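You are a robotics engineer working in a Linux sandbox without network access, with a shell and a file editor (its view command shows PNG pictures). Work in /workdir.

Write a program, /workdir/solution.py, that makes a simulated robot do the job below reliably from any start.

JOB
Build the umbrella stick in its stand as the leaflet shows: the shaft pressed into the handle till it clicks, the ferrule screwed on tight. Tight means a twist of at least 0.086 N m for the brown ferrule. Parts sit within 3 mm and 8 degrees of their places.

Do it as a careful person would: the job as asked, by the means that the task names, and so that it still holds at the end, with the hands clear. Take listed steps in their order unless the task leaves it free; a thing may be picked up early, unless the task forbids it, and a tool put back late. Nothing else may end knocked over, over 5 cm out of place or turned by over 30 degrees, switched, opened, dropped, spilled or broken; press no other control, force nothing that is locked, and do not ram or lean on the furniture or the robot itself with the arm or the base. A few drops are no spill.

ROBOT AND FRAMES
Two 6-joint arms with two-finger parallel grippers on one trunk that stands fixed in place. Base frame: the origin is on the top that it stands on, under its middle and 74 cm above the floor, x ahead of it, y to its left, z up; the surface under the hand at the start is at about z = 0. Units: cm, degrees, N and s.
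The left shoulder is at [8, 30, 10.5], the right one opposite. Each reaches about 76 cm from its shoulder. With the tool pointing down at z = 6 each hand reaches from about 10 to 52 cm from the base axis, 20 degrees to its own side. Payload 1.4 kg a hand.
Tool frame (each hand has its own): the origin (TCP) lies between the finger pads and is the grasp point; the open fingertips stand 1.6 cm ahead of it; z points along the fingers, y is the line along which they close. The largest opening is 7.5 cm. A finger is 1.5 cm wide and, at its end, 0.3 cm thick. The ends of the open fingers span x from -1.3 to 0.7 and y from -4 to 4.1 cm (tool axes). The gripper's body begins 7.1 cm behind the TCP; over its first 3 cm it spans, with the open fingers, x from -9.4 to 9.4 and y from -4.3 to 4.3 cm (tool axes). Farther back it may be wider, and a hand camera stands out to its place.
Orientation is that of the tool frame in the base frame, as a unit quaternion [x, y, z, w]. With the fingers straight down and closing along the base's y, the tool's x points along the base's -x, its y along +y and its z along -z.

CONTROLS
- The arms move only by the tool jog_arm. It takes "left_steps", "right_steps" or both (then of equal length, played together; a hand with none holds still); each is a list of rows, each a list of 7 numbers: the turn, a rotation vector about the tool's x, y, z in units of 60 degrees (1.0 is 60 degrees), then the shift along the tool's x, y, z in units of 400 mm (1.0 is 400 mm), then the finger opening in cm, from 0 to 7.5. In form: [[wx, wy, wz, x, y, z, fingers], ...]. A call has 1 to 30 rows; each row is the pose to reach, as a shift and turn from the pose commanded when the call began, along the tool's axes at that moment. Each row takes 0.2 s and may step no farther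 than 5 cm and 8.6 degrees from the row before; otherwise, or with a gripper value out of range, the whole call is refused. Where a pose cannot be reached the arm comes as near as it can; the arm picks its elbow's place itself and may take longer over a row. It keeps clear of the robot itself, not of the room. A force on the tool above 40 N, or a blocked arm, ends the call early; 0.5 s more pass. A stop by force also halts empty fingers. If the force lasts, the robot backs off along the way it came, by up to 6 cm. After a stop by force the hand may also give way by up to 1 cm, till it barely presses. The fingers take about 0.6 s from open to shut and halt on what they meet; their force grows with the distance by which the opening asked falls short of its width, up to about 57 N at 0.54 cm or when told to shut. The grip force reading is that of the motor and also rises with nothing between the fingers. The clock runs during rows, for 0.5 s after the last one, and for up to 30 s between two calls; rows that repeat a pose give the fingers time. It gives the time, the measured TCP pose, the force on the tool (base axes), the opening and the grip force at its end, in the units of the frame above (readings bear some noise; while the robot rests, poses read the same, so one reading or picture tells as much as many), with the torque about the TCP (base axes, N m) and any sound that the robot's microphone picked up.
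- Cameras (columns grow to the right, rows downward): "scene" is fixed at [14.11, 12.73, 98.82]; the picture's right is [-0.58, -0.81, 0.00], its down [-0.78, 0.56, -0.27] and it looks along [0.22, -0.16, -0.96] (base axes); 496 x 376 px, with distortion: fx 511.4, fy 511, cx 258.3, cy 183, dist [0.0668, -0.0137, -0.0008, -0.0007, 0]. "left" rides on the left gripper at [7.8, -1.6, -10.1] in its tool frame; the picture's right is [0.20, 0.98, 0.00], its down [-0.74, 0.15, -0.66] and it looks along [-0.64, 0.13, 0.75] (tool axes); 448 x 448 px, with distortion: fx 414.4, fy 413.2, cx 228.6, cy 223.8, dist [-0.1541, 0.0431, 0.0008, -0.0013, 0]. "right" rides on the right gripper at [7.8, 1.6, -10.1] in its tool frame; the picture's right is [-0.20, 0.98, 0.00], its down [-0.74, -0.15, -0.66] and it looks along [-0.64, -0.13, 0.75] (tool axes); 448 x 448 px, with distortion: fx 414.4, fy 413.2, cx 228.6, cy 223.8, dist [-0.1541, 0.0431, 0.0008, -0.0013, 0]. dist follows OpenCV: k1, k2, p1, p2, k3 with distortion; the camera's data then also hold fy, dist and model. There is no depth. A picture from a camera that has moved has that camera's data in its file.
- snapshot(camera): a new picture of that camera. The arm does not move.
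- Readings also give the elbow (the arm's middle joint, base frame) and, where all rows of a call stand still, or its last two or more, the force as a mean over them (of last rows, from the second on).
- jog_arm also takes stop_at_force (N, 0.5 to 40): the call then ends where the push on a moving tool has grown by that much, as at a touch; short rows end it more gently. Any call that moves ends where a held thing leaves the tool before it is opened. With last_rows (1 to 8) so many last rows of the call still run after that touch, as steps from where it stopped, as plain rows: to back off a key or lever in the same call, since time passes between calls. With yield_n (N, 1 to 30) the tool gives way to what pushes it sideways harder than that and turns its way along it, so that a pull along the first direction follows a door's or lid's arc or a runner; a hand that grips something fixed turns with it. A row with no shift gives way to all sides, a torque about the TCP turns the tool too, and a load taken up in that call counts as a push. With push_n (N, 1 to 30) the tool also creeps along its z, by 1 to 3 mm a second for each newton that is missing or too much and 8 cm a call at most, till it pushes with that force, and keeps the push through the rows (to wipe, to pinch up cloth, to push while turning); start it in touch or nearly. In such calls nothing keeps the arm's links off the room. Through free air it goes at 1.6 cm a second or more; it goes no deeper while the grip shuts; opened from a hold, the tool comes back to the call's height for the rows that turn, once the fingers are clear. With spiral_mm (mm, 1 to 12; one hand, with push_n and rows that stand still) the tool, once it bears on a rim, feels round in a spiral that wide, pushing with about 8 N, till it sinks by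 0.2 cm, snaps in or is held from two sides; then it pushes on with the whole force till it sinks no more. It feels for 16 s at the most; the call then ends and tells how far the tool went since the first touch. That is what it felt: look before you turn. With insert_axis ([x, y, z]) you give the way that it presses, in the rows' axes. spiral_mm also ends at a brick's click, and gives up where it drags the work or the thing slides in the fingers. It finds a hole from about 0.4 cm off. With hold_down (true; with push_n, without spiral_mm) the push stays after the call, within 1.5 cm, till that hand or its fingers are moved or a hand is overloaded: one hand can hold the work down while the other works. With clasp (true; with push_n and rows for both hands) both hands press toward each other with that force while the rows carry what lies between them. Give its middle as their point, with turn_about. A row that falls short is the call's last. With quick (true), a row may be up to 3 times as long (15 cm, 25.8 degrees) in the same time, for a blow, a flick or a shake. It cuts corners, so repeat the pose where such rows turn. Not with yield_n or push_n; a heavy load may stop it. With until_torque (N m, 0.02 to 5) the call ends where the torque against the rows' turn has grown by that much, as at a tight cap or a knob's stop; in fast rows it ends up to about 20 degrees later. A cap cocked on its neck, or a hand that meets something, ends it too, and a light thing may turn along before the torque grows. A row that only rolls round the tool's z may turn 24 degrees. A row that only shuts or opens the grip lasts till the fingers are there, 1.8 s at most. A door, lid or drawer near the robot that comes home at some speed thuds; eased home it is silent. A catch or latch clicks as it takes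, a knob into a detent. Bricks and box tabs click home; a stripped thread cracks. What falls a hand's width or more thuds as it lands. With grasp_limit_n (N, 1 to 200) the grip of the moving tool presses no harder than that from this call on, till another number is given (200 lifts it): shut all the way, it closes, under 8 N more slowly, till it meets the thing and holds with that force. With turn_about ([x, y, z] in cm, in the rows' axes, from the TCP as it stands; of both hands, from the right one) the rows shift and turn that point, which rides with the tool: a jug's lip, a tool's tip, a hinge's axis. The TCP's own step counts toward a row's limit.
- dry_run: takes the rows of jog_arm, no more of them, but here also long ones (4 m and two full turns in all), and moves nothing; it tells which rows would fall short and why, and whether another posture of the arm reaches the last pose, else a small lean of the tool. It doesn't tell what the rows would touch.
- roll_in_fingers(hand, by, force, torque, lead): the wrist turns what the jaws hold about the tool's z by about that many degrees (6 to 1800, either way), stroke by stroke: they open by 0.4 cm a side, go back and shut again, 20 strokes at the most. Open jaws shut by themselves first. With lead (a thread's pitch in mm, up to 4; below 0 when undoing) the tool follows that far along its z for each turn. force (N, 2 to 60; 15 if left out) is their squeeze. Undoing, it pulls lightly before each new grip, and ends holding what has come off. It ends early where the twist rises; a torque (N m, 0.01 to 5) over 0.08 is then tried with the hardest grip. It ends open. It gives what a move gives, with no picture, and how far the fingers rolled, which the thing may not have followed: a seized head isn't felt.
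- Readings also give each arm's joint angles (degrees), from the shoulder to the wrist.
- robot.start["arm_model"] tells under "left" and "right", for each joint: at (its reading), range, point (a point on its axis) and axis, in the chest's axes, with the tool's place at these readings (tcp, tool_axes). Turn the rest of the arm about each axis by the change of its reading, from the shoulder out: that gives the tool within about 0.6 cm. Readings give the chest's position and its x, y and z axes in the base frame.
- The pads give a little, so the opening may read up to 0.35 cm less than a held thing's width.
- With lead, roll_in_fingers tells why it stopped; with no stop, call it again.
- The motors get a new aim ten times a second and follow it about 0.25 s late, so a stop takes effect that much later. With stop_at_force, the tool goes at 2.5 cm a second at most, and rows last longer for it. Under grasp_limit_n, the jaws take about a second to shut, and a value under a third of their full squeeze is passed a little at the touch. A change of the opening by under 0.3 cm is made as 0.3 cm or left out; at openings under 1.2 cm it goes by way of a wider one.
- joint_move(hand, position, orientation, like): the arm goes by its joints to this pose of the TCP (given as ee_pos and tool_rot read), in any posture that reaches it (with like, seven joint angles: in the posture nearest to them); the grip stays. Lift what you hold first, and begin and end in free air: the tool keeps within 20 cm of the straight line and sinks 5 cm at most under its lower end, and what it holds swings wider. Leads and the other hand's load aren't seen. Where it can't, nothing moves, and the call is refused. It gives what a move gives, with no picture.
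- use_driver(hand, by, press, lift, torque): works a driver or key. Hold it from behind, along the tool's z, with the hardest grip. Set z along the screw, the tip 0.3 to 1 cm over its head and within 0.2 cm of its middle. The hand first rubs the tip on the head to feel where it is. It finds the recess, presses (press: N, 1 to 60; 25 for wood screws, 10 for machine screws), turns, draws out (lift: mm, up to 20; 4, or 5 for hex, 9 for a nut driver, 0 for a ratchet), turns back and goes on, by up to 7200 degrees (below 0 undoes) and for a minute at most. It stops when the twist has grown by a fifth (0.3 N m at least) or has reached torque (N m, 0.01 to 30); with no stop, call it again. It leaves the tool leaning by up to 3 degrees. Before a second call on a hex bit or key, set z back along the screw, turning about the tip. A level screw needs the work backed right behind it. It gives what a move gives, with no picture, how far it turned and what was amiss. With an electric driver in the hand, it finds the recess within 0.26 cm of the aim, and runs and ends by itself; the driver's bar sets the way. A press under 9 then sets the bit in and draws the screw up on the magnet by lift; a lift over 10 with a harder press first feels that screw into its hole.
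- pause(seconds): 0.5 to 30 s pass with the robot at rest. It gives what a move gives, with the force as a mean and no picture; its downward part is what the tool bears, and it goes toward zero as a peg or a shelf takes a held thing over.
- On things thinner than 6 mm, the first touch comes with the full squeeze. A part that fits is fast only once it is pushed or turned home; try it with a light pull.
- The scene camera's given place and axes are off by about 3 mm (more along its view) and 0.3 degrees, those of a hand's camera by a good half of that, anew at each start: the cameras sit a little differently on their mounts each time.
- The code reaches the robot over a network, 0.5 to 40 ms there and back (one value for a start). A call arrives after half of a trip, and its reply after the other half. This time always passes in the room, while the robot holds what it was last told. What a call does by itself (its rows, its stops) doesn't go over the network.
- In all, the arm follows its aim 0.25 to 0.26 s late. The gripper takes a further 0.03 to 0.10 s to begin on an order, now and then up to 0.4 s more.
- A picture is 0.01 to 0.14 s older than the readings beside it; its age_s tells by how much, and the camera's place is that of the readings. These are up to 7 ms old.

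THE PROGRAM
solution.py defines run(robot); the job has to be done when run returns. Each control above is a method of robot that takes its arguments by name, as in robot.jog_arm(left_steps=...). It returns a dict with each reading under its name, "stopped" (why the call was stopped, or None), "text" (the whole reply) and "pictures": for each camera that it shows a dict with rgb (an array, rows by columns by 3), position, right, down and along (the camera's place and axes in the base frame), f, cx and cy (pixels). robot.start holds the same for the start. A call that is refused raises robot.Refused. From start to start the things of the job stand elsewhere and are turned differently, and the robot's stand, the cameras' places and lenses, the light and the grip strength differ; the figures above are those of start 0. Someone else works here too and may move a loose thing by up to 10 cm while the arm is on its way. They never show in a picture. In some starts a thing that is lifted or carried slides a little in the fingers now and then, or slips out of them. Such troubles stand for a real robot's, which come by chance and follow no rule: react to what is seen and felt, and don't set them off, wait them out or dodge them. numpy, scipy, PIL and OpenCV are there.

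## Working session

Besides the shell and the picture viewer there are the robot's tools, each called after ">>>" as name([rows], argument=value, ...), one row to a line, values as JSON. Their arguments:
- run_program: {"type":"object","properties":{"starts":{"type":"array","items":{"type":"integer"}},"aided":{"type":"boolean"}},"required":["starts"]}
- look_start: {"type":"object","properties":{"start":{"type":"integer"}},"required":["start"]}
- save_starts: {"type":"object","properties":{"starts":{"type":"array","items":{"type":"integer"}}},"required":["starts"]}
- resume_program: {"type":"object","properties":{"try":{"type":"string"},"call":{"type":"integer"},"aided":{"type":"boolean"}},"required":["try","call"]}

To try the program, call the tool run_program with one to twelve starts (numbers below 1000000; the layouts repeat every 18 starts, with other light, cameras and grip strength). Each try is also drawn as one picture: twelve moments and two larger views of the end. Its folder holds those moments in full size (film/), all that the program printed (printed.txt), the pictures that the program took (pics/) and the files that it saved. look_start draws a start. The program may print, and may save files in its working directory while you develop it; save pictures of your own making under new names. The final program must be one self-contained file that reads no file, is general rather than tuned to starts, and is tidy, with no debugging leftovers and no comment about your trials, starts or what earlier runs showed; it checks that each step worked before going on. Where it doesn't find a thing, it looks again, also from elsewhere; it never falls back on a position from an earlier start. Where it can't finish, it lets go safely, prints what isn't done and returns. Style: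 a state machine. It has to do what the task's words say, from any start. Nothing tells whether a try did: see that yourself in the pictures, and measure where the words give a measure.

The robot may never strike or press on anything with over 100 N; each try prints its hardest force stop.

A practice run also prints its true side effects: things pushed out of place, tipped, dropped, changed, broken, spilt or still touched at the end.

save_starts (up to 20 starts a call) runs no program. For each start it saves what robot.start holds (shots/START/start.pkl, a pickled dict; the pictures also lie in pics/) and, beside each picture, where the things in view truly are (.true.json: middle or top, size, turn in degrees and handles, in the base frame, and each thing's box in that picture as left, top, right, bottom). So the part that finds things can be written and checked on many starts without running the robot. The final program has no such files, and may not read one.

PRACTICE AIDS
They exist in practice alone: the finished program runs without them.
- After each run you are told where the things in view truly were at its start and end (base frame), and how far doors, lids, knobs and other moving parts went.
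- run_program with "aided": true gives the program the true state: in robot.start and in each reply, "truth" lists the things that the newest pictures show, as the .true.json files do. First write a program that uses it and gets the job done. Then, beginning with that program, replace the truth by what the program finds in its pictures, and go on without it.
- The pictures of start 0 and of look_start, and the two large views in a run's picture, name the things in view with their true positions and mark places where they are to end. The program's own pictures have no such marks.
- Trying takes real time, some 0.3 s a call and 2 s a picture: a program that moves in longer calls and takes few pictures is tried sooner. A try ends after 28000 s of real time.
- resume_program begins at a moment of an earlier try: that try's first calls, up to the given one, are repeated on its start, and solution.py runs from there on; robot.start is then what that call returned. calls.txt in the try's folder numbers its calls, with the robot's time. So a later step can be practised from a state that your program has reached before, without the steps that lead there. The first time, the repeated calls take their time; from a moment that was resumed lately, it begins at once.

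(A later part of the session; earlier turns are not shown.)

```bash
cd /workdir; sed -n 95,125p src/b_shapes.py; sed -n 1,75p src/c_motion.py
```

```text
    other = (finger * [1, -1, 1])[:, ::-1]
    return Shape(finger, other, block(5.2, 4.4, -10, -6.9) - [4.3, 0, 0], block(3, 3, -20, -10) - [4.4, 0, 0]).quads


SHAPES = {
    "stand": Shape(block(4.2, 5.0, 0, 0.8),
                   np.array([oblong(h, h, z) for h, z in ((2.34, 0.8), (2.34, 3.25), (1.73, 3.25), (1.55, 2.95), (1.55, 0.8))])),
    "board": Shape(block(10, 6.25, 0, 0.9)),
    "holder": Shape(lathe((0, 0), (1.2, 0), (1.2, 3.0), (0, 3.0))),
    "handle": Shape(np.array([oblong(0, 0, 0, 0, 32), oblong(1.3, 1.3, 0, 0.65, 32), oblong(1.5, 1.5, 0.4, 0.75, 32),
                              oblong(1.5, 1.5, 5.0, 0.75, 32), oblong(1.35, 1.35, 5.6, 0.7, 32),
                              circle(0.42, 5.6), circle(0.42, 2.6), circle(0, 2.6)])),
    "shaft": Shape(lathe((0, 0), (0.385, 0), (0.385, 13.4), (0.29, 13.4), (0.29, 17.5), (0, 17.5), corners=24)),
    "cup": Shape(lathe((0.43, 0), (1.3, 0), (1.62, 0.36), (1.84, 0.68), (1.9, 0.9), (1.9, 1.8), (1.68, 1.8), (1.68, 1.0),
                       (1.2, 0.27), (0.43, 0.27))),
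    "spring": Shape(lathe((0, 0), (0.6, 0), (0.6, 2.6), (0, 2.6))),
    "runner": Shape(lathe((0.44, 0), (0.68, 0), (0.68, 0.22), (0.54, 0.44), (0.54, 1.33), (0.685, 1.52), (0.685, 3.4),
                          (1.13, 3.45), (1.13, 4.2), (0.44, 4.4))),
    "sleeve": Shape(lathe((0.44, 0), (0.68, 0), (0.68, 2.2), (0.44, 2.2))),
    "notch": Shape(lathe((0.32, 0), (0.685, 0), (0.685, 0.4), (1.18, 0.46), (1.18, 1.15), (0.6, 1.3), (0.32, 1.3))),
    "washer": Shape(lathe((0.33, 0), (1.4, 0), (1.4, 0.3), (0.33, 0.3))),
    "rosette": Shape(lathe((0.33, 0), (1.86, 0), (1.86, 0.3), (0.33, 0.3))),
    "cap": Shape(lathe((0.32, 0), (1.6, 0), (1.6, 0.36), (1.42, 0.58), (1.15, 0.71), (0.8, 0.8), (0.32, 0.84))),
    "ferrule": Shape(lathe((0, 0), (0.795, 0), (0.795, 1.8), (0.66, 2.8), (0.5, 3.6), (0.4, 3.8), (0, 3.8))),
}


# ------------------------------------------------------------------------------ arms in motion

OPEN = 7.5
TRAVEL_FLOOR = 6.0
FRICTION = np.array([0.35, 1.0, 0.85, 1.0, 0.65, 0.7])        # degrees that a moving joint trails its aim
STIFFNESS = np.array([1.4, 1.4, 1.4, 0.16, 0.16, 0.16])       # N m per degree between aim and joint
BREAKAWAY = np.array([0.55, 1.45, 1.2, 1.3, 0.9, 1.05])       # smallest pulse that moves a resting joint

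FINGER_BALLS = np.array([(x, radius, z, radius) for z, radius, xs in (
    (1.38, 0.22, (-0.35, 0.1, 0.5)), (0.7, 0.27, (-0.9, -0.25, 0.45)), (0.0, 0.33, (-1.5, -0.6, 0.4)),
    (-1.0, 0.5, (-2.3, -1.0, 0.25)), (-2.2, 0.7, (-3.2, -1.6, 0.0)), (-3.6, 0.95, (-4.4, -2.3, -0.2)),
    (-5.8, 1.3, (-8.3, -6.3, -4.3, -2.3, -0.5))) for x in xs])
BODY_BALLS = np.array(
    [(x, y, -8.0, 1.25) for x in (-8.6, -6.5, -4.4, -2.3, -0.3) for y in (-3.2, -1.1, 1.1, 3.2)]
    + [(-4.4, 0, z, 3.2) for z in (-11, -14, -17, -20)] + [(-8.3, 0, -9.8, 1.7), (-8.4, 0, -16.6, 3.4)])
CAMERA_BALLS = np.array([(x, 0.2 * x, -12 + 0.08 * x, 0.8) for x in (0, 1.7, 3.4, 5.1, 6.8)]
                        + [(8.7, 1.8, -11.1, 1.6)])


class Arm:
    """What is known of one arm: its readings, its aim, its friction and what it holds."""

    def __init__(self, hand, start):
        self.hand = hand
        self.chain, self.nominal = Chain(hand, start), Chain(hand, start)
        self.slack = np.zeros(6)
        self.lag = np.array([-FRICTION, FRICTION])
        self.pulse = np.array([BREAKAWAY, BREAKAWAY])
        self.grip = OPEN
        self.load = None
        self.q = None
        self.read(start)
        self.aim = self.q.copy()
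        self.mount = inverse(self.nominal.frames(self.q)[0]) @ View(start["pictures"][hand]).pose

    def read(self, reply):
        """Takes the motor angles from a reply, sharpened by the finer readings of the tool's pose."""
        q = np.delete(np.array(reply[self.hand + "_joint angles"], float), 2)
        tool = self.nominal.frames(q)[0]
        rotation = Rotation.from_quat(reply[self.hand + "_tool_rot"]).as_matrix()
        miss = np.r_[reply[self.hand + "_ee_pos"] - tool[:3, 3], turn_of(rotation @ tool[:3, :3].T), np.zeros(6)]
        weight = 1 / np.repeat([0.008, 0.06, 0.035, 0.035], 3)
        system = np.vstack([self.nominal.twists(q, tool[:3, 3]), np.eye(6)])
        q += np.linalg.lstsq(system * weight[:, None], miss * weight, rcond=None)[0]
        if self.q is not None:
            self.slack = np.clip(self.slack - (q - self.q), -PLAY, PLAY)
        self.q = q
        self.opening = reply[self.hand + "_grip_width"]
        self.force, self.torque = (np.array(reply[self.hand + key], float) for key in ("_force", "_torque"))

    @property
    def links(self):
        return self.chain.links(self.q) + self.slack

    @property
    def tool(self):
        return self.chain.frames(self.links)[0]

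    @property
    def rest(self):
        """The aim, relative to the joints, at which friction holds them best."""
        return self.lag.mean(0)

    def rows(self, aims, grips):
        start = inverse(self.chain.frames(self.aim)[0])
        steps = [start @ tool for tool in self.chain.frames(np.array(aims))[0]]
        return [[*map(float, turn_of(s[:3, :3]) / 60), *map(float, s[:3, 3] / 40), float(grip)]
                for s, grip in zip(steps, grips)]

    def balls(self, motors, opening=None, load=True):
        """Centres (n, m, 3) and radii (m) of balls that cover the arm; the finger balls come first."""
        motors = np.atleast_2d(motors)
        tools, p, _ = self.chain.frames(motors + self.chain.links(motors[0]) - motors[0])
```

```bash
cd /workdir; cat src/i_job.py
```

```text
# ---------------------------------------------------------------------------------- the job

State = enum.Enum("State", "WAKE SURVEY NEXT FIND PICK SET_ASIDE SEAT INSERT PRESS THREAD SCREW CHECK RECOVER FINISH")
MOUNTING = {"handle": State.SEAT, "shaft": State.INSERT}
TIGHT = 0.086               # N m that the ferrule needs
TWIST_MARGIN = 0.035        # N m by which the measured twist has to pass that
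PATIENCE = 6                # troubles that are put up with for one part


class Job:
    """The state machine. Each state is the method of its name and returns the state that follows."""

    def __init__(self, robot):
        self.rig = Rig(robot)
        self.bench = Bench(self.rig)
        self.planner = Planner(self.rig, self.bench)
        self.todo, self.name = list(PARTS), None
        self.arm, self.direct = self.rig.right, True
        self.target, self.joined = None, False
        self.troubles, self.set_asides, self.doubts = collections.Counter(), collections.Counter(), []

    def work(self, state=State.WAKE):
        while state is not None:
            self.rig.log("==", state.name, self.name)  #DBG
            self.rig.tag = f"{state.name} {self.name}"  #DBG
            if hasattr(self.rig, "calls"): _checkpoint(self, state)  #DBG
            if STOP_AFTER and STOP_AFTER == (state.name, self.name): return  #DBG
            try:
                state = getattr(self, state.name.lower())()
            except (Trouble, ArithmeticError, LookupError, ValueError, cv2.error) as trouble:
                self.rig.log("TROUBLE", trouble, "" if isinstance(trouble, Trouble) else __import__("traceback").format_exc())  #DBG
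                print(f"{(self.name or 'survey').capitalize()}: {trouble}.")
                self.troubles[self.name] += 1
                state = State.RECOVER if self.troubles[self.name] <= PATIENCE else State.FINISH

    # -- getting to know the table

    def wake(self):
        """Lifts both hands straight up, clear of anything that may stand near them, and finds the stand."""
        for arm in self.rig.arms:
            x, y, z = arm.tool[:3, 3]
            path = [arm.chain.motors(pose([x, y, h], leaning(0, np.interp(h, [13, 16, 25], [0, 14, 40]))), -3)
                    for h in np.linspace(z + 1, 25, 12)]
            if z < 20 and lean_of(arm.tool) < 10:
                self.rig.follow(arm, [q for q in path if q is not None], 1.5)
                self.rig.regain(arm)
        self.rig.obstacles["shaft"] = [prism(pose([35, 0, 0]), (20, 34), top=18.6)]
        self.bench.overview()
        self.bench.find_fixtures()
        return State.SURVEY

    def survey(self):
        """Calibrates the arms and finds every part."""
        self.bench.calibrate()
        if not self.bench.find_holder():
            raise Trouble("the shaft is not to be seen")
        for name in SEARCH_ORDER:
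            self.bench.find(name, self.bench.scenes)
        self.bench.find_clutter()
        return State.NEXT

    def next(self):
        """Chooses the next part; first comes any that lies so that the stick would bar the way to it."""
        if not self.todo:
            return State.FINISH
        self.name, self.direct, self.joined = self.todo[0], True, False
        for name in self.todo[2:] if "shaft" in self.todo else ():
            thing = self.bench.things.get(name)
            if thing and tilt_of(thing) > 20 and not self.set_asides[name] and not self.planner.will_be_free(thing):
                self.set_asides[name] += 1
                if self.planner.grasp(thing, False):
                    self.name, self.direct = name, False
                    break
        return State.PICK if self.name in self.bench.things else State.FIND

    def find(self):
        """Looks for a part that is not where it was: from above first, then with the hands' cameras."""
        bench, name = self.bench, self.name
        bench.overview()
        bench.follow_boards()
        bench.forget(name)
        if not (name == "shaft" and bench.find_holder() or bench.find(name, bench.scenes) or bench.sweep(name)):
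            raise Trouble("it is not to be seen")
        bench.find_clutter()
        return State.PICK

    # -- taking a part and putting it down

    def glance(self, arm, thing, reach):
        """Corrects a resting part's bearing from one picture. Returns whether it still lies where it was seen."""
        view, screens = self.rig.snapshot(arm), self.bench.screens(thing.name, middle_of(thing))
        before, camera, tilt = thing.place, view.pose, 1.0 if tilt_of(thing) > 3 else 1e-3
        score = locate([view], thing, (reach, reach, reach), screens)[0]
        fit([view], {thing: [1e-3, 1e-3, 1e-3, tilt, tilt, 3], view: [1e-3, 1e-3, 1e-3, 0.4, 0.4, 0.4]}, screens)
        shift = carry(camera @ inverse(view.pose), middle_of(thing)) - carry(before, thing.shape.middle)
        shift -= unit(middle_of(thing) - view.eye) * (shift @ unit(middle_of(thing) - view.eye))
        self.rig.log("glance", _record("glance", [view], [thing]), round(score, 2), shift, turn_of(thing.place[:3, :3] @ before[:3, :3].T), _truth(self.rig, thing.name))  #DBG
        thing.place = moved(thing.place, carry(before, thing.shape.middle) + shift - middle_of(thing))
        return score > 0.25 and norm(shift) < reach

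    def make_room(self, thing):
        """Turns to the nearest loose neighbour of a part that no hand can get at."""
        near = [(norm(middle_of(other) - middle_of(thing)), name) for name, other in self.bench.things.items()
                if name in self.todo and name not in (thing.name, "shaft", *DISCS) and self.set_asides[name] < 2]
        for distance, name in sorted(near):
            if distance < 12 and self.planner.grasp(self.bench.things[name], False):
                self.set_asides[name] += 1
                self.name, self.direct = name, False
                return State.PICK
        self.bench.forget(thing.name)
        raise Trouble("no hand can get at it")

    def pick(self):
        """Takes the part: so that it can be mounted if that can be done, or else so as to set it aside."""
        rig, name = self.rig, self.name
        thing, part = self.bench.things[name], PARTS[name]
        grasp, self.joined = self.planner.grasp(thing, self.direct), False
        if grasp is None and self.direct:
            grasp, self.direct = self.planner.grasp(thing, False), False
        if grasp is None:
            return self.make_room(thing)
        arm = self.arm = grasp.arm
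        rig.log("grasp", arm.hand, self.direct, "lean %.0f world %.0f az %.0f open %.1f" % (lean_of(grasp.hold), lean_of(thing.place @ grasp.hold), azimuth_of(thing.place @ grasp.hold), grasp.opening), thing.place[:3, 3])  #DBG
        self.bench.park(rig.other(arm))
        arm.grip = OPEN
        rig.travel(arm, arm.chain.motors(moved(thing.place @ grasp.hold, grasp.rise), 0.5))
        for share, reach in ((0.7, 0.6), (0.35, 0.5)):
            rig.slide(arm, moved(thing.place @ grasp.hold, share * grasp.rise), 0.8)
            if not self.glance(arm, thing, reach):
                raise Trouble("it is no longer where it was")
            arm.grip = grasp.opening
        goal = thing.place @ grasp.hold
        rig.slide(arm, goal, 0.5)
        rig.settle(arm, goal, TIP, (0.12, 0.1, 1.5, 2.0), tries=5)
        if self.bench.lies_flat(thing):
            self.sink(0.45, arm.tool[:3, 3])
        rig.squeeze(arm, part.squeeze)
        rig.log("gripped", arm.opening, STATES[-1][1][arm.hand][4])  #DBG
        if abs(arm.opening - part.width + 0.1) > 0.5:
            raise Trouble("the fingers did not close on it")
        held = arm.load = Thing(name, inverse(arm.tool) @ thing.place, arm)
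        axis = held.place[:3, 2]
        held.place = moved(held.place, rotation=swing(axis, axis * [1, 0, 1]), about=carry(held.place, UP * part.grip))
        held.place[1, 3] = 0
        self.bench.forget(name)
        rig.slide(arm, moved(arm.tool, 5.0 * UP), 0.6)
        view = rig.snapshot(arm)  #DBG
        rig.log("lifted", _record("lifted", [view], [held]), arm.opening, round(locate([view], held.at(held.place), (0.4, 0.2, 0.4))[0], 2), _truth(rig, name))  #DBG
        self.check_hold()
        return MOUNTING.get(name, State.THREAD) if self.direct else State.SET_ASIDE

    def check_hold(self):
        if self.arm.opening < max(PARTS[self.name].width - 0.9, 0.35):
            self.arm.load = None
            raise Trouble("it slipped out of the fingers")

    def let_go(self, spare=1.4):
        """Opens the fingers and draws the hand away: backward from the stand, upward from the table."""
        rig, arm = self.rig, self.arm
        rig.set_grip(arm, min(OPEN, PARTS[self.name].width + spare))
        arm.load, tool = None, arm.tool
        at_stand = norm((tool - self.bench.things["stand"].place)[:2, 3]) < 3.5
        away = -5 * unit(np.cross(tool[:3, 1], UP)) + 0.5 * UP if at_stand else 4.5 * UP - 2 * tool[:3, 2]
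        if rig.straight(arm, moved(tool, away)) is not None:
            rig.slide(arm, moved(tool, away), 0.8)

    def put_down(self):
        """Sets the held part on a free spot of the table, and returns that spot."""
        rig, arm = self.rig, self.arm
        place = self.planner.resting_place(arm)
        goal = place @ inverse(arm.load.place)
        rig.log("resting place", place[:3, 3], place[:3, 2], lean_of(goal))  #DBG
        self.bench.park(rig.other(arm))
        self.bench.mind_clutter(place[:3, 3])
        rig.travel(arm, arm.chain.motors(moved(goal, 6 * UP), 0.5))
        self.check_hold()
        rig.slide(arm, moved(goal, 0.8 * UP), 0.6)
        rig.slide(arm, moved(goal, -0.2 * UP), 0.3, learn=False)
        self.let_go()
        self.bench.note(self.name, Thing(self.name, place))
        return middle_of(self.bench.things[self.name])

    def set_aside(self):
        """Puts the part where it is easier to take, and looks at how it has come to rest."""
        bench, name = self.bench, self.name
        self.set_asides[name] += 1
        if self.set_asides[name] > PATIENCE:
            return State.FINISH
        point = self.put_down()
        bench.views, bench.tried = [], []
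        score, thing = bench.verify(name, point, True)
        if score < 0.35:
            raise Trouble("it did not stay where it was put")
        bench.note(name, thing)
        return State.NEXT

    # -- bringing a part to the stand

    def mounted(self):
        """The things that are in the stand, each where it belongs."""
        stand = self.bench.things["stand"].place
        return [Thing(name, stand @ pose(UP * part.seat)) for name, part in PARTS.items() if name not in self.todo]

    def built(self):
        """What the next part goes into or onto, as one thing with the stand's frame."""
        stand, names = self.bench.things["stand"], [thing.name for thing in self.mounted()]
        if not names:
            return stand.at(stand.place)
        names = [name for name in names[1:] if name != "spring"] or names
        lofts = [loft + UP * PARTS[name].seat for name in names for loft in SHAPES[name].lofts]
        return Thing(names[0], stand.place, shape=Shape(*lofts))

    def foot(self):
        return (self.arm.tool @ self.arm.load.place)[:3, 3]

    def height(self):
        """How high the held part's foot is in the stand."""
        return carry(inverse(self.target.place), self.foot())[2]

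    def mate(self, level, offset=(0, 0, 0)):
        """The tool pose that has the held part in line with the target, its foot at a level."""
        held, target = self.arm.load, self.target.place
        now = (self.arm.tool @ held.place)[:3, :3]
        rotation = swing(now[:, 2], target[:3, 2]) @ now
        if self.name == "handle":
            rotation = spin(2, wrap(heading(target[:3, 0]) - heading(rotation[:, 0]), 90)) @ rotation
        return pose(carry(target, UP * level) + offset, rotation) @ inverse(held.place)

    def bring(self, level):
        """Carries the part over the stand, and sets the other hand's camera to watch it meet its target at a level."""
        rig, arm, helper = self.rig, self.arm, self.rig.other(self.arm)
        self.target, hold = self.built(), inverse(arm.load.place)
        self.bench.mind_clutter(self.target.place[:3, 3])
        stance = self.planner.stance(arm, self.name, hold)
        if stance is None:
            self.direct = False
            raise Trouble("it sits in the fingers so that it cannot be brought to the stand")
        rig.travel(arm, arm.chain.motors(moved(stance, UP * (level + 2.2)) @ hold, 0.5))
        working = arm.chain.motors(moved(stance, UP * level) @ hold, 0.5)
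        bearing, point = azimuth_of(stance @ hold) - 90 * arm.chain.side, stance[:3, 3] + UP * (level + 0.5)
        helper.grip = OPEN
        rig.travel(helper, self.bench.vantage(helper, point, bearing, 50 if level > 10 else 38, 20, working)[1])
        self.check_hold()
        self.measure(0.8)
        rig.slide(arm, self.mate(level + 0.6), 0.5)

    def measure(self, reach=0.0):
        """Finds the held part and its target in both hands' pictures; the part may have slid or turned in the fingers."""
        rig, held, target = self.rig, self.arm.load, self.target
        self.check_hold()
        views = [rig.snapshot(self.arm), rig.snapshot(rig.other(self.arm))]
        before = held.place, target.place  #DBG
        seen = locate(views, target, (reach, reach, reach / 2), [held])[0] if reach else 1.0
        near, options = 0.45 if reach > 0.5 else 0.2, []
        for weight, tilt, span in [(1, 0, near), (0.88, 0, 1.0)] + [(0.8, tilt, 1.0) for tilt in (-10, 10, -20, 20, -30, 30)]:
            option = held.at(moved(held.place, rotation=spin(1, tilt), about=np.zeros(3)))
            options.append((weight * locate(views, option, (span, 0.12, span), [target])[0], tilt, option.place))
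            if options[0][0] > SURE:
                break
        score, tilt, held.place = max(options, key=lambda option: option[0])
        turning = 4.0 if tilt else 0.3 if self.name == "spring" else 1.3
        support = fit(views, {held: [0.12, 0.05, 0.12, 0.5, turning, 1.0], target: [0.15, 0.15, 0.1, 0.4, 0.4, 1.0], views[1]: 2 * VIEW_DOUBT})
        rig.log("measure", _record("measure", views, [held, target]), "%.2f/%.2f/%.2f" % (options[0][0], score, seen), "held", held.place[:3, 3] - before[0][:3, 3], turn_of(held.place[:3, :3] @ before[0][:3, :3].T)[1].round(1), "target", carry(target.place, UP * self.height()) - carry(before[1], UP * self.height()), (target.place[:2, 2] * 57.3).round(1), np.array([v[0] for v in support.values()]).round(1),  #DBG
                "rel", carry(inverse(target.place), self.foot()), "tilt %.1f" % angle_between((self.arm.tool @ held.place)[:3, 2], target.place[:3, 2]), _truth(rig, held.name))  #DBG

    def course(self, point):
        """How a point of the hand moves for each cm that it rises by the shoulder alone."""
        way = self.arm.chain.twists(self.arm.links, point)[:3, 1]
        return way / way[2]

    def line_up(self, level, gap, play, offset):
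        """Brings the foot to a gap over a level, so that sinking by the shoulder alone takes it into its target."""
        arm = self.arm
        within = np.array([play, 0.6 * gap, 1.3, 1.5 if self.name == "handle" else 10])
        for attempt in range(5):
            self.measure(0.4 if attempt == 0 else 0.0)
            course, foot = self.course(self.foot()), arm.load.place[:3, 3]
            goal = self.mate(level, offset + gap * course)
            if self.rig.settle(arm, goal, foot, within * (1.3 + 0.15 * attempt), course, 0) <= 1:
                return
            self.rig.settle(arm, goal, foot, within, course, 8)

    def sink(self, depth, point):
        """Lowers a point of the hand by the shoulder alone, which moves it straighter than all joints together do."""
        arm = self.arm
        q = arm.q  #DBG
        aims, slope = np.tile(arm.q + arm.rest, (6, 1)), arm.chain.twists(arm.links, point)[2, 1]
        aims[:, 1] = arm.q[1] + arm.lag[1, 1] - depth / slope * np.array([0.3, 0.55, 0.8, 1, 1, 1])
        self.rig.send(arm, aims)
        self.rig.log("sank", round(depth, 2), "dq", arm.q - q, arm.force)  #DBG

    def enter(self, level, play, tries=6):
        """Gets the part's foot past an edge at a level; when it catches, lifts it and aims anew, a little beside."""
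        for attempt in range(tries):
            offset = 0.5 * play * min(attempt, 4) * spin(2, 137 * attempt)[:, 0]
            self.line_up(level, 0.45 if self.name in ("shaft", "spring") else 0.33, play, offset)
            upright = self.target.place
            self.sink(self.height() - level + 0.85, self.foot())
            self.measure(0.4)
            height, beside = self.height(), norm(carry(inverse(self.target.place), self.foot())[:2])
            self.target.place = upright
            self.rig.log("enter", attempt, "depth %.2f beside %.2f" % (level - height, beside))  #DBG
            if height < level - 0.35 and beside < 0.45:
                self.joined = True
                return True
            self.rig.slide(self.arm, self.mate(level + 0.55), 0.3, learn=False)
        return False

    def lower(self, level):
        """Leads the part down along its target step by step; where it binds, sets it straight, and stops if that is no help."""
        binds = 0
        while self.height() > level + 0.35 and binds < 3:
            start, upright = self.height(), self.target.place
            goal = max(level, start - 1.8)
            self.rig.slide(self.arm, self.mate(goal), 0.4, learn=False)
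            self.rig.log("lowered", "%.2f for %.2f" % (self.height(), goal), carry(inverse(upright), self.foot())[:2])  #DBG
            if self.height() > goal + min(0.6, 0.6 * (start - goal)):
                binds += 1
                self.measure(0.6)
                self.target.place = upright
                self.rig.slide(self.arm, self.mate(self.height() + 0.2), 0.3, learn=False)

    # -- mounting

    def seat(self):
        """Sets the handle into the stand's socket."""
        self.bring(SOCKET_RIM)
        if not self.enter(SOCKET_RIM, 0.08):
            raise Trouble("it does not go into the socket")
        self.lower(PARTS["handle"].seat - 0.1)
        self.let_go()
        return State.CHECK

    def insert(self):
        """Stands the shaft in the handle's hole."""
        self.bring(HANDLE_TOP)
        if not self.enter(HANDLE_TOP, 0.05):
            raise Trouble("it does not go into the handle")
        self.lower(PARTS["shaft"].seat + 0.1)
        self.rig.set_grip(self.arm, 3.0)
        self.arm.load = None
        return State.PRESS

    def press(self):
        """Takes the shaft higher up with the hand nearly upright, and presses it straight down till it clicks."""
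        rig, arm, base = self.rig, self.arm, self.target.place[:3, 3]
        azimuth = heading(base - arm.chain.base)
        tools = [pose(base + UP * z - leaning(azimuth, lean) @ (0, 0, 0.3), leaning(azimuth, lean))
                 for z, lean in ((12.3, 55), (14.8, 40), (14.8, 28), (14.0, 15))]
        for tool in tools[:-1]:
            rig.slide(arm, tool, 1.0)
        rig.heard = ""
        for strongest in (24, 30, 36):
            rig.slide(arm, tools[-1], 1.0)
            rig.settle(arm, tools[-1], within=(0.12, 0.3, 1.0, 3.0), tries=5)
            rig.squeeze(arm, 200)
            if arm.opening < 0.4:
                raise Trouble("it does not stand in the handle")
            q, top = arm.q, arm.tool[2, 3]
            per_newton = -deg(arm.chain.twists(arm.links, base + 5 * UP)[2]) / 100 / STIFFNESS
            for force in np.linspace(6, strongest, 6):
                aim = q + arm.rest + per_newton * force
                rig.send(arm, [(arm.aim + aim) / 2, aim, aim])
                rig.log("press", force, (top - arm.tool[2, 3]).round(2), arm.force)  #DBG
                if rig.clicked() or arm.tool[2, 3] < top - 1.0:
                    break
            rig.send(arm, np.linspace(arm.aim, arm.q + arm.rest, 5)[1:])
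            rig.set_grip(arm, 3.0)
            if rig.clicked():
                break
        else:
            self.doubts.append("the shaft gave no click")
        for tool in tools[-2:0:-1]:
            rig.slide(arm, tool, 1.0)
        self.let_go(2.2)
        return State.CHECK

    def thread(self):
        """Puts a part over the shaft's tip and leads it down as far as the hand can follow."""
        part = PARTS[self.name]
        self.bring(SHAFT_TIP)
        if not self.enter(SHAFT_TIP, 0.05 if part.seat > SHAFT_STEP else 0.07):
            raise Trouble("it does not go over the tip")
        if self.name == "ferrule":
            self.rig.set_grip(self.arm, 3.2)
            self.arm.load = None
            return State.SCREW
        if part.seat < SHAFT_STEP:
            self.lower(SHAFT_STEP + 0.6)
        if part.seat > SHAFT_STEP or self.enter(SHAFT_STEP, 0.04, 4):
            self.lower(max(part.seat + 0.8, SHAFT_TIP - 9.6 - part.grip))
        self.let_go()
        return State.CHECK

    def swing_round(self, azimuth, speed, sink=0.0):
        """Swings the hand about the stick's axis, to an azimuth that counts from the line to its shoulder."""
        arm, centre = self.arm, carry(self.target.place, UP * (PARTS["ferrule"].seat + 0.1 - sink))
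        radial = heading(centre - arm.chain.base)
        now = wrap(azimuth_of(arm.tool) - radial)
        path = [arm.chain.motors(pose(centre) @ hold_on("ferrule", radial + a, 40), 0)
                for a in np.linspace(now, azimuth, int(abs(azimuth - now) / 5) + 2)[1:]]
        if any(q is None for q in path):
            raise Trouble("the hand cannot swing round the stick")
        self.rig.follow(arm, path, speed, learn=False)
        return arm.torque[2] + np.cross(arm.tool[:3, 3] - centre, arm.force)[2] / 100

    def stroke(self, squeeze):
        """Turns the ferrule on by a quarter, unless it slips in the fingers. Returns the mean torque that was read."""
        self.swing_round(45, 3.2)
        self.rig.squeeze(self.arm, squeeze)
        if self.arm.opening < 1.0:
            raise Trouble("it is not on the tip")
        torques = [self.swing_round(azimuth, 2.5) for azimuth in (10, -10, -30, -45)]
        self.rig.snapshot(self.arm)  #DBG
        self.rig.log("stroke", squeeze, np.array(torques), np.mean(torques).round(3), STATES[-1][1][self.arm.hand][4], _truth(self.rig, "ferrule"), _truth(self.rig, "shaft"))  #DBG
        self.rig.set_grip(self.arm, 3.2)
        return np.mean(torques)

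    def screw(self):
        """Screws the ferrule on. The fingers are the torque limiter, and the twist is what they bear beyond free running."""
        rig, arm = self.rig, self.arm
        self.bench.park(rig.other(arm))
        self.swing_round(0, 1.0)
        free = np.mean([self.stroke(8) for _ in range(12)])
        squeeze, twists = 36, [0.0]
        while min(twists[-2:]) < TIGHT + TWIST_MARGIN and len(twists) < 24:
            twists.append(self.stroke(squeeze) - free)
            if 0.05 < min(twists[-2:]) and twists[-1] < TIGHT + TWIST_MARGIN:
                squeeze = min(squeeze + 6, 66)
        print(f"Ferrule: twist {np.mean(twists[-2:]):.2f} N m.")
        rig.log("twists", np.array(twists))  #DBG
        if np.mean(twists[-2:]) < TIGHT:
            self.doubts.append("the ferrule did not come tight")
        self.swing_round(-8, 3.2)
        rig.squeeze(arm, 12)
        self.swing_round(4, 0.8, 0.3)
        rig.snapshot(arm), rig.log("turned back", _truth(rig, "ferrule"), _truth(rig, "shaft"))  #DBG
        self.let_go()
        return State.CHECK

    # -- checking and recovering

    def spot_on_stand(self, views):
        """The part where pictures show it on the stand's axis, or None."""
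        seat, options = PARTS[self.name].seat, []
        highest = {"handle": SOCKET_RIM, "shaft": HANDLE_TOP}.get(self.name, SHAFT_TIP)
        for level in np.arange(seat, highest + 0.3, 0.9):
            thing = Thing(self.name, self.target.place @ pose(UP * level))
            score = locate(views, thing, (0.3, 0.3, 0.35 if level == seat else 0.5), [self.target])[0]
            options.append((score * (1.0 if level == seat else 0.7), thing))
        self.rig.log("on stand", np.array([o[0] for o in options]), _record("check", views, [options[0][1], self.target]), _truth(self.rig, self.name), _truth(self.rig, "handle"))  #DBG
        score, thing = max(options, key=lambda option: option[0])
        return thing if score > 0.27 else None

    def check(self):
        """Looks whether the part has reached its seat; one that hangs higher up is taken off and put on again."""
        rig, bench, seat = self.rig, self.bench, PARTS[self.name].seat
        point = carry(self.target.place, UP * seat + SHAPES[self.name].middle)
        views = [rig.snapshot(arm) for arm in rig.arms]
        thing, bench.views, bench.tried = self.spot_on_stand(views), [], []
        if thing is None or carry(inverse(self.target.place), thing.place[:3, 3])[2] > seat + 0.5:
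            if bench.look(point, 24, 35) + bench.look(point, 24, 35):
                thing = self.spot_on_stand(bench.views)
        self.joined = False
        if thing is None:
            raise Trouble("it is not on the stand")
        if carry(inverse(self.target.place), thing.place[:3, 3])[2] > seat + 0.5:
            bench.note(self.name, thing)
            self.troubles[self.name] += 1
            return State.PICK if self.troubles[self.name] <= PATIENCE else State.FINISH
        self.todo.remove(self.name)
        rig.obstacles["stick"] = [p for thing in self.mounted() for p in footprint(thing)]
        return State.NEXT

    def recover(self):
        """Gets the hand free after a trouble, and chooses how to go on."""
        arm = self.arm
        if self.name is None:
            return State.WAKE
        if arm.load is not None:
            self.check_hold()
        if arm.load is None or self.joined:
            self.let_go()
            return State.CHECK if self.joined else State.FIND
        if self.rig.straight(arm, moved(arm.tool, 2 * UP)) is not None:
            self.rig.slide(arm, moved(arm.tool, 2 * UP), 0.5)
        again = self.direct and (self.troubles[self.name] % 2 or self.name in ("shaft", *DISCS))
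        return MOUNTING.get(self.name, State.THREAD) if again else State.SET_ASIDE

    def finish(self):
        """Lets go of whatever is held, takes the hands away, and says what is not done."""
        steps = [self.let_go if self.joined else self.put_down] * (self.arm.load is not None)
        steps += [functools.partial(self.rig.set_grip, self.arm, OPEN)] * (self.arm.grip < 1)
        for step in steps + [functools.partial(self.bench.park, arm) for arm in self.rig.arms]:
            try:
                step()
            except (Trouble, ArithmeticError, LookupError, ValueError) as trouble:
                print(f"Clearing the hands: {trouble}.")
        undone = [f"the {name} is not on the stick" for name in self.todo] + self.doubts
        print(f"Not done: {'; '.join(undone)}." if undone else "The umbrella stick is built.")


def run(robot):
    # DBG-BEGIN
    try:
        if RESUME:
            job, state = _resume(robot, RESUME)
            return job.work(state)
        return Job(robot).work()
    finally:
        _dump(robot)
    # DBG-END
    Job(robot).work()
```

```bash
cd /workdir; cat src/g_bench.py
```

```text
# ------------------------------------------------------------------------ what lies on the table

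PEGS = np.array([(x, y, 0.9) for x in (-6.5, 0, 6.5) for y in (-3, 3)])
BOARDS = ("board 1", "board 2")
DISCS = ("washer", "rosette", "cap")
SEARCH_ORDER = ("handle", "rosette", "washer", "cup", "ferrule", "cap", "runner", "notch", "sleeve", "spring")
PARKING = [(22, 44, 26, -42, 30), (34, -8, 27, 40, 45)]     # x, y toward its own side, z, azimuth inward, lean


def footprint(thing):
    """The upright obstacles that cover a thing."""
    place, points = thing.place, carry(thing.place, thing.shape.points)
    top = points[:, 2].max()
    if thing.name == "stand":
        return [prism(place, (4.2, 5.0), top=0.9), prism(place, (2.34, 2.34), top=top)]
    if thing.name == "board":
        return [prism(place, (10, 6.25), top=top)] + [prism(pose(p), radius=0.4, top=2.2) for p in carry(place, PEGS)]
    centre, size, yaw = cv2.minAreaRect(points[:, :2].astype(np.float32))
    radius = min(size) / 2 * (1.0 if place[2, 2] > 0.7 and thing.name != "handle" else 0.4)
    return [prism(pose([*centre, 0], spin(2, yaw)), np.array(size) / 2 - radius, radius, top)]


class Bench:
    """The things on the table, and the looking that keeps this knowledge fresh."""

    def __init__(self, rig):
        self.rig = rig
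        self.things, self.views, self.scenes, self.tried = {}, [], [], []
        self.clutter = np.zeros((0, 3))

    def note(self, key, thing):
        self.things[key] = thing
        self.rig.obstacles[key] = footprint(thing)

    def forget(self, key):
        self.things.pop(key, None), self.rig.obstacles.pop(key, None)

    @property
    def boards(self):
        return [thing for thing in self.things.values() if thing.name == "board"]

    def support(self, name, point):
        """The height at which a thing rests at a point of the table."""
        for fixture in self.things.values():
            local = carry(inverse(fixture.place), point)[:2]
            if fixture.name == "stand" and np.all(abs(local) < (4.2, 5.0)):
                return 0.8
            if fixture.name == "board" and np.all(abs(local) < (10, 6.25)):
                return 1.9 if name in DISCS and norm(PEGS[:, :2] - local, axis=1).min() < 1.3 else 0.9
        return 0.0

    def lies_flat(self, thing):
        """Whether a disc lies on something that leaves no room under its rim."""
        if thing.name not in DISCS or tilt_of(thing) > 20 or self.is_mounted(thing):
            return False
        return self.support(thing.name, thing.place[:3, 3]) < 1.5

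    def is_mounted(self, thing):
        return bool(norm((thing.place - self.things["stand"].place)[:2, 3]) < 1.5 and tilt_of(thing) < 20)

    def screens(self, name, point):
        """The known things that may hide part of something at a point."""
        return [thing for key, thing in self.things.items()
                if key != name and thing.name != "board" and norm((thing.place[:3, 3] - point)[:2]) < 9]

    def open_table(self, points, margin=0.0):
        """Which points lie in front of the leaflet and beside the robot."""
        free = prism_distance(points * [1, 1, 0], self.rig.obstacles["robot"]).min(1) > margin
        if self.rig.wall is not None:
            local = carry(inverse(self.rig.wall[0]), points * [1, 1, 0])
            free &= (local[:, 2] > margin) | (abs(local[:, 0]) > self.rig.wall[1] - 2)
        return free

    # -- looking

    def park(self, arm, place=PARKING[0]):
        x, y, z, azimuth, lean = place
        side = arm.chain.side
        self.rig.travel(arm, arm.chain.motors(pose([x, -side * y, z], leaning(side * azimuth, lean))))

    def hidden(self, view, points):
        return np.any([shadowed(view, points, balls) for balls in view.balls], 0)

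    def scene(self):
        view = self.rig.snapshot()
        view.balls = [self.covering(arm) for arm in self.rig.arms]
        return view

    def covering(self, arm):
        centres, radii = arm.balls(arm.q)
        return np.vstack([centres[0], arm.chain.base + np.outer([-8, -3, 3], UP)]), np.r_[radii + 0.5, 4.5, 5, 6]

    def overview(self):
        """Scene pictures that together show the whole table; what was seen before no longer counts."""
        for arm in self.rig.arms:
            self.park(arm)
        self.views, self.scenes, self.tried = [], [self.scene()], []
        grid = np.mgrid[10:50:2, -26:35:2, 0:1].reshape(3, -1).T
        for arm, balls in zip(self.rig.arms, self.scenes[0].balls):
            if shadowed(self.scenes[0], grid, balls).mean() > 0.05:
                self.park(arm, PARKING[1])
                self.scenes.append(self.scene())
                self.park(arm)

    def vantage(self, arm, point, bearing, lean, distance, partner=None, screens=(), margin=2.0):
        """Motor angles that give a camera a free sight of a point, near a wished bearing, lean and distance."""
        options = np.mgrid[-90:91:15, 0:61:12, 0:10:3, -18:10:9].reshape(4, -1).T
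        costs = np.sum(((options - (0, lean, 0, -9)) / (25, 20, 4, 14)) ** 2, 1)
        quads = [carry(thing.place, thing.shape.quads) for thing in screens]
        for (swerve, tilt, extra, dip), cost in zip(options[np.argsort(costs)], np.sort(costs)[:700]):
            camera = pose(rotation=leaning(bearing + swerve, tilt)) @ arm.mount
            eye = point - (distance + extra) * camera[:3, :3] @ spin(0, -dip)[:, 2]
            goal = arm.chain.motors(pose(eye - camera[:3, 3], leaning(bearing + swerve, tilt)), 3.0)
            if (goal is not None and self.rig.clearance(arm, goal, 4.0, partner=partner) > margin
                    and not (quads and blocked(eye, point[None], np.concatenate(quads))[0])):
                return cost, goal
        return np.inf, None

    def sightings(self, point, count=3):
        """The stored hand pictures that show a point best, from different sides."""
        ring = point + circle(1.5, 0, 6)
        views = [view for view in self.views if norm(view.eye - point) < 38 and view.eye[2] > 0.4 * norm(view.eye - point)
                 and in_sight(view, ring).all()]
        chosen = []
        for view in sorted(views, key=lambda view: norm(view.eye - point)):
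            if all(angle_between(view.eye - point, other.eye - point) > 18 for other in chosen):
                chosen.append(view)
        return chosen[:count]

    def look(self, point, distance=22.0, lean=5):
        """Takes one more hand picture of a point, from a new side."""
        taken = [heading(point - view.eye) for view in self.sightings(point, 9)]
        taken += [bearing for spot, bearing in self.tried if norm(spot - point) < 3]
        options = []
        for arm in self.rig.arms:
            radial = heading(point - arm.chain.base)
            for bearing in radial + np.array([0, -50, 50]):
                if all(abs(wrap(bearing - other)) > 30 for other in taken):
                    cost, goal = self.vantage(arm, point, bearing, lean, distance, self.parked(self.rig.other(arm)))
                    options.append((cost + 2 * self.is_parked(arm) + abs(bearing - radial) / 50, goal, arm, bearing))
        _, goal, arm, bearing = min(options, key=lambda option: option[0], default=[None] * 4)
        if goal is not None:
            self.tried.append((point, bearing))
            self.park(self.rig.other(arm))
            self.rig.travel(arm, goal)
            self.views.append(self.rig.snapshot(arm))
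        return goal is not None

    def parked(self, arm):
        x, y, z, azimuth, lean = PARKING[0]
        return arm.chain.motors(pose([x, -arm.chain.side * y, z], leaning(arm.chain.side * azimuth, lean)))

    def is_parked(self, arm):
        return abs(arm.q - self.parked(arm)).max() < 4

    # -- finding

    def find_fixture(self, name):
        """Finds the stand or a peg board in the scene pictures, away from those that are known."""
        known = [thing.place[:2, 3] for thing in self.things.values() if thing.name in ("stand", "board")]

        def allowed(points):
            return np.all([points[:, 0] < 50, abs(points[:, 1]) < 32, *(norm(points[:, :2] - p, axis=1) > 9 for p in known)], 0)

        options = [(score, thing, view) for view in self.scenes for score, thing in hunt(view, name, allowed, lambda *_: 0.0, True, 3)]
        score, thing, view = max(options, key=lambda option: option[0], default=(0, None, None))
        self.rig.log("fixture", name, round(score, 2), thing and thing.place[:3, 3])  #DBG
        if score < 0.15:
            raise Trouble(f"the {name} is not to be seen")
        fit([view], {thing: [1, 1, 1e-3, 1e-3, 1e-3, 5]})
        return thing

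    def find_fixtures(self):
        self.rig.tints["scene"] = table_tint(self.scenes)
        for view in self.scenes:
            view.tint = self.rig.tints["scene"]
        self.things.clear()
        for key in ("stand", *BOARDS):
            self.note(key, self.find_fixture(key.split()[0]))

    def follow_boards(self):
        """Notes where a board that was moved lies now, and moves along what it carries."""
        for key in BOARDS:
            before = self.things[key]
            if max(locate([view], before.at(before.place), (0.5, 0.5, 0))[0] for view in self.scenes) > 0.25:
                continue
            del self.things[key]
            try:
                now = self.find_fixture("board").place
            finally:
                self.things[key] = before
            turned = spin(2, wrap(heading(now[:3, 0]) - heading(before.place[:3, 0]), 180))
            change = moved(before.place, now[:3, 3] - before.place[:3, 3], turned) @ inverse(before.place)
            for name, thing in list(self.things.items()):
                if np.all(abs(carry(inverse(before.place), thing.place[:3, 3])[:2]) < (10, 6.25)):
                    self.note(name, thing.at(change @ thing.place))

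    def calibrate(self):
        """Learns where the hands and cameras truly are. The shaft may stand anywhere on a board meanwhile."""
        rig, fixtures = self.rig, list(self.things.values())
        rig.obstacles["shaft"] = [prism(board.place, (6.5, 3), 1.0, 18.6) for board in self.boards]
        for arm in rig.arms:
            self.park(rig.other(arm))
            self.views += calibration_tour(rig, arm)
            for fixture in fixtures:
                point = middle_of(fixture)
                goal = self.vantage(arm, point, heading(point - arm.chain.base), 5, 25)[1]
                if goal is not None:
                    rig.travel(arm, goal)
                    self.views.append(rig.snapshot(arm))
        spots = adjust_arms(rig.arms, self.views, match_views(self.views))
        for arm in rig.arms:
            own = [view for view in self.views if view.arm is arm]
            rig.tints[arm.hand] = table_tint(own) * [1, 1, 0]
            for view in own:
                view.tint = rig.tints[arm.hand]
        change = level_arms(rig.arms, self.views, fixtures)
        rig.log("calibrated", len(self.views), len(spots), [arm.chain.offset for arm in rig.arms], turn_of(change[:3, :3]), [f.place[:2, 3] for f in fixtures])  #DBG
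        rig.wall = find_leaflet(carry(change, spots), rig.random)
        for key, fixture in list(self.things.items()):
            self.note(key, fixture)
        view, given = self.scenes[0], self.scenes[0].pose
        fit([view], {view: [0.5, 0.5, 0.5, 0.4, 0.4, 1.5], **{Thing(f.name, f.place): 1e-3 for f in fixtures}},
            spreads=(6, 4, 3, 2, 1.4, 1))
        rig.scene_error = view.pose @ inverse(given) @ rig.scene_error
        for other in self.scenes:
            other.pose = view.pose

    def find_holder(self):
        """Finds the peg in which the shaft stands; returns whether there is one."""
        options = []
        for point in np.vstack([carry(board.place, PEGS) for board in self.boards]):
            holder, shaft = Thing("holder", pose(point)), Thing("shaft", pose(point))
            views = [view for view in self.views + self.scenes if norm(view.eye - point) < 48 or not view.arm]
            options.append((locate(views, holder, (0.3, 0.3, 0.1))[0] * locate(views, shaft, (0.3, 0.3, 0), [holder])[0], point))
        self.rig.log("holder", np.sqrt(sorted(o[0] for o in options)[::-1][:4]))  #DBG
        for _, point in sorted(options, key=lambda option: -option[0])[:4]:
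            holder, shaft = Thing("holder", pose(point)), Thing("shaft", pose(point))
            while len(self.sightings(point + 3 * UP)) < 2 and self.look(point + 3 * UP, 24):
                pass
            views = self.sightings(point + 3 * UP)
            score = locate(views, holder, (0.4, 0.4, 0.2))[0] * locate(views, shaft, (0.4, 0.4, 0), [holder])[0]
            self.rig.log("holder", point, len(views), np.sqrt(score).round(2), holder.place[:3, 3] - point, shaft.place[:3, 3] - point)  #DBG
            if score > 0.2 ** 2:
                self.note("holder", Thing("holder", pose(point)))
                self.note("shaft", shaft)
                return True
        return False

    def hints(self, name, pictures):
        """Places where pictures hint at a part, the likeliest first."""
        claimed = [p for key, thing in self.things.items() if key != name and thing.name != "board"
                   for p in footprint(thing)[-1:]]
        found = []
        for view in pictures:
            def allowed(points):
                free = self.open_table(points) & (prism_distance(points * [1, 1, 0], claimed).min(1) > 0.2)
                return free & (in_sight(view, points) if view.arm else ~self.hidden(view, points))

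            found += hunt(view, name, allowed, self.support, count=3 if view.arm else 7)
        distinct = []
        for score, thing in sorted(found, key=lambda option: -option[0]):
            if score > 0.12 and all(norm(middle_of(thing) - point) > 2 for _, point in distinct):
                distinct.append((score, middle_of(thing)))
        return distinct

    def verify(self, name, point, eager):
        """How well a part at a point explains the hand pictures; if eager, takes those that are missing."""
        for _ in range(3):
            if len(self.sightings(point)) >= 2 or not eager or not self.look(point):
                break
        views = self.sightings(point)
        if not views:
            return 0.0, None
        score, thing = examine(views, name, point, self.support, self.screens(name, point))
        self.rig.log("  verify", name, point, len(views), round(score, 2), middle_of(thing), thing.place[:3, 2])  #DBG
        return score, thing

    def find(self, name, pictures):
        """Looks for a part wherever some pictures hint at it, and notes it if it is there."""
        hints, best, where = self.hints(name, pictures)[:7], 0.0, None
        self.rig.log("hints", name, [(round(float(s), 2), p[:2].round(0)) for s, p in hints])  #DBG
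        for likelihood, point in hints:
            if likelihood < 0.9 * best * hints[0][0]:
                break
            score, thing = self.verify(name, point, best < SURE)
            if score > best:
                best, where = score, thing
        if where is not None and len(self.sightings(middle_of(where))) < 2:
            best, where = self.verify(name, middle_of(where), True)
        if best > 0.35:
            self.note(name, where)
        return best > 0.35

    def sweep(self, name):
        """Looks for a part with the hands' cameras, patch by patch of the table."""
        for y, xs in zip((0, 16, 30, -16, -30), itertools.cycle([(16, 32, 48), (48, 32, 16)])):
            for x in xs:
                if self.look(np.array([x, y, 1.0]), 30) and self.find(name, self.views[-1:]):
                    return True
        return False

    def find_clutter(self):
        """Notes whatever else the scene pictures show on the table as low obstacles."""
        (x0, y0), (x1, y1) = WORK_AREA
        grid = np.mgrid[x0:x1:1.5, y0:y1:1.5, 1:2].reshape(3, -1).T
        known = [p for thing in self.things.values() for p in footprint(thing)]
        grid = grid[self.open_table(grid, 1.0) & (prism_distance(grid * [1, 1, 0], known).min(1) > 1.5)]
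        taken = np.zeros(len(grid), bool)
        for view in self.scenes:
            pixels, mask = view.project(grid), np.ones((view.height, view.width), np.uint8)
            for thing in self.things.values():
                cv2.fillConvexPoly(mask, cv2.convexHull(view.project(carry(thing.place, thing.shape.points)).astype(np.int32)), 0)
            wood = sample(cv2.blur(layers(view, "table")[..., 3], (3, 3)), pixels)
            taken |= (wood < 0.35) & (sample(cv2.erode(mask, np.ones((7, 7))), pixels) > 0) & view.inside(pixels) & ~self.hidden(view, grid)
        self.clutter = grid[taken & (prism_distance(grid * [1, 1, 0], self.rig.obstacles["robot"]).min(1) > 3)]

    def mind_clutter(self, point):
        near = self.clutter[norm(self.clutter - point, axis=1) < 16]
        self.rig.obstacles["clutter"] = [prism(pose(cell), radius=1.3, top=2.8) for cell in near]
```

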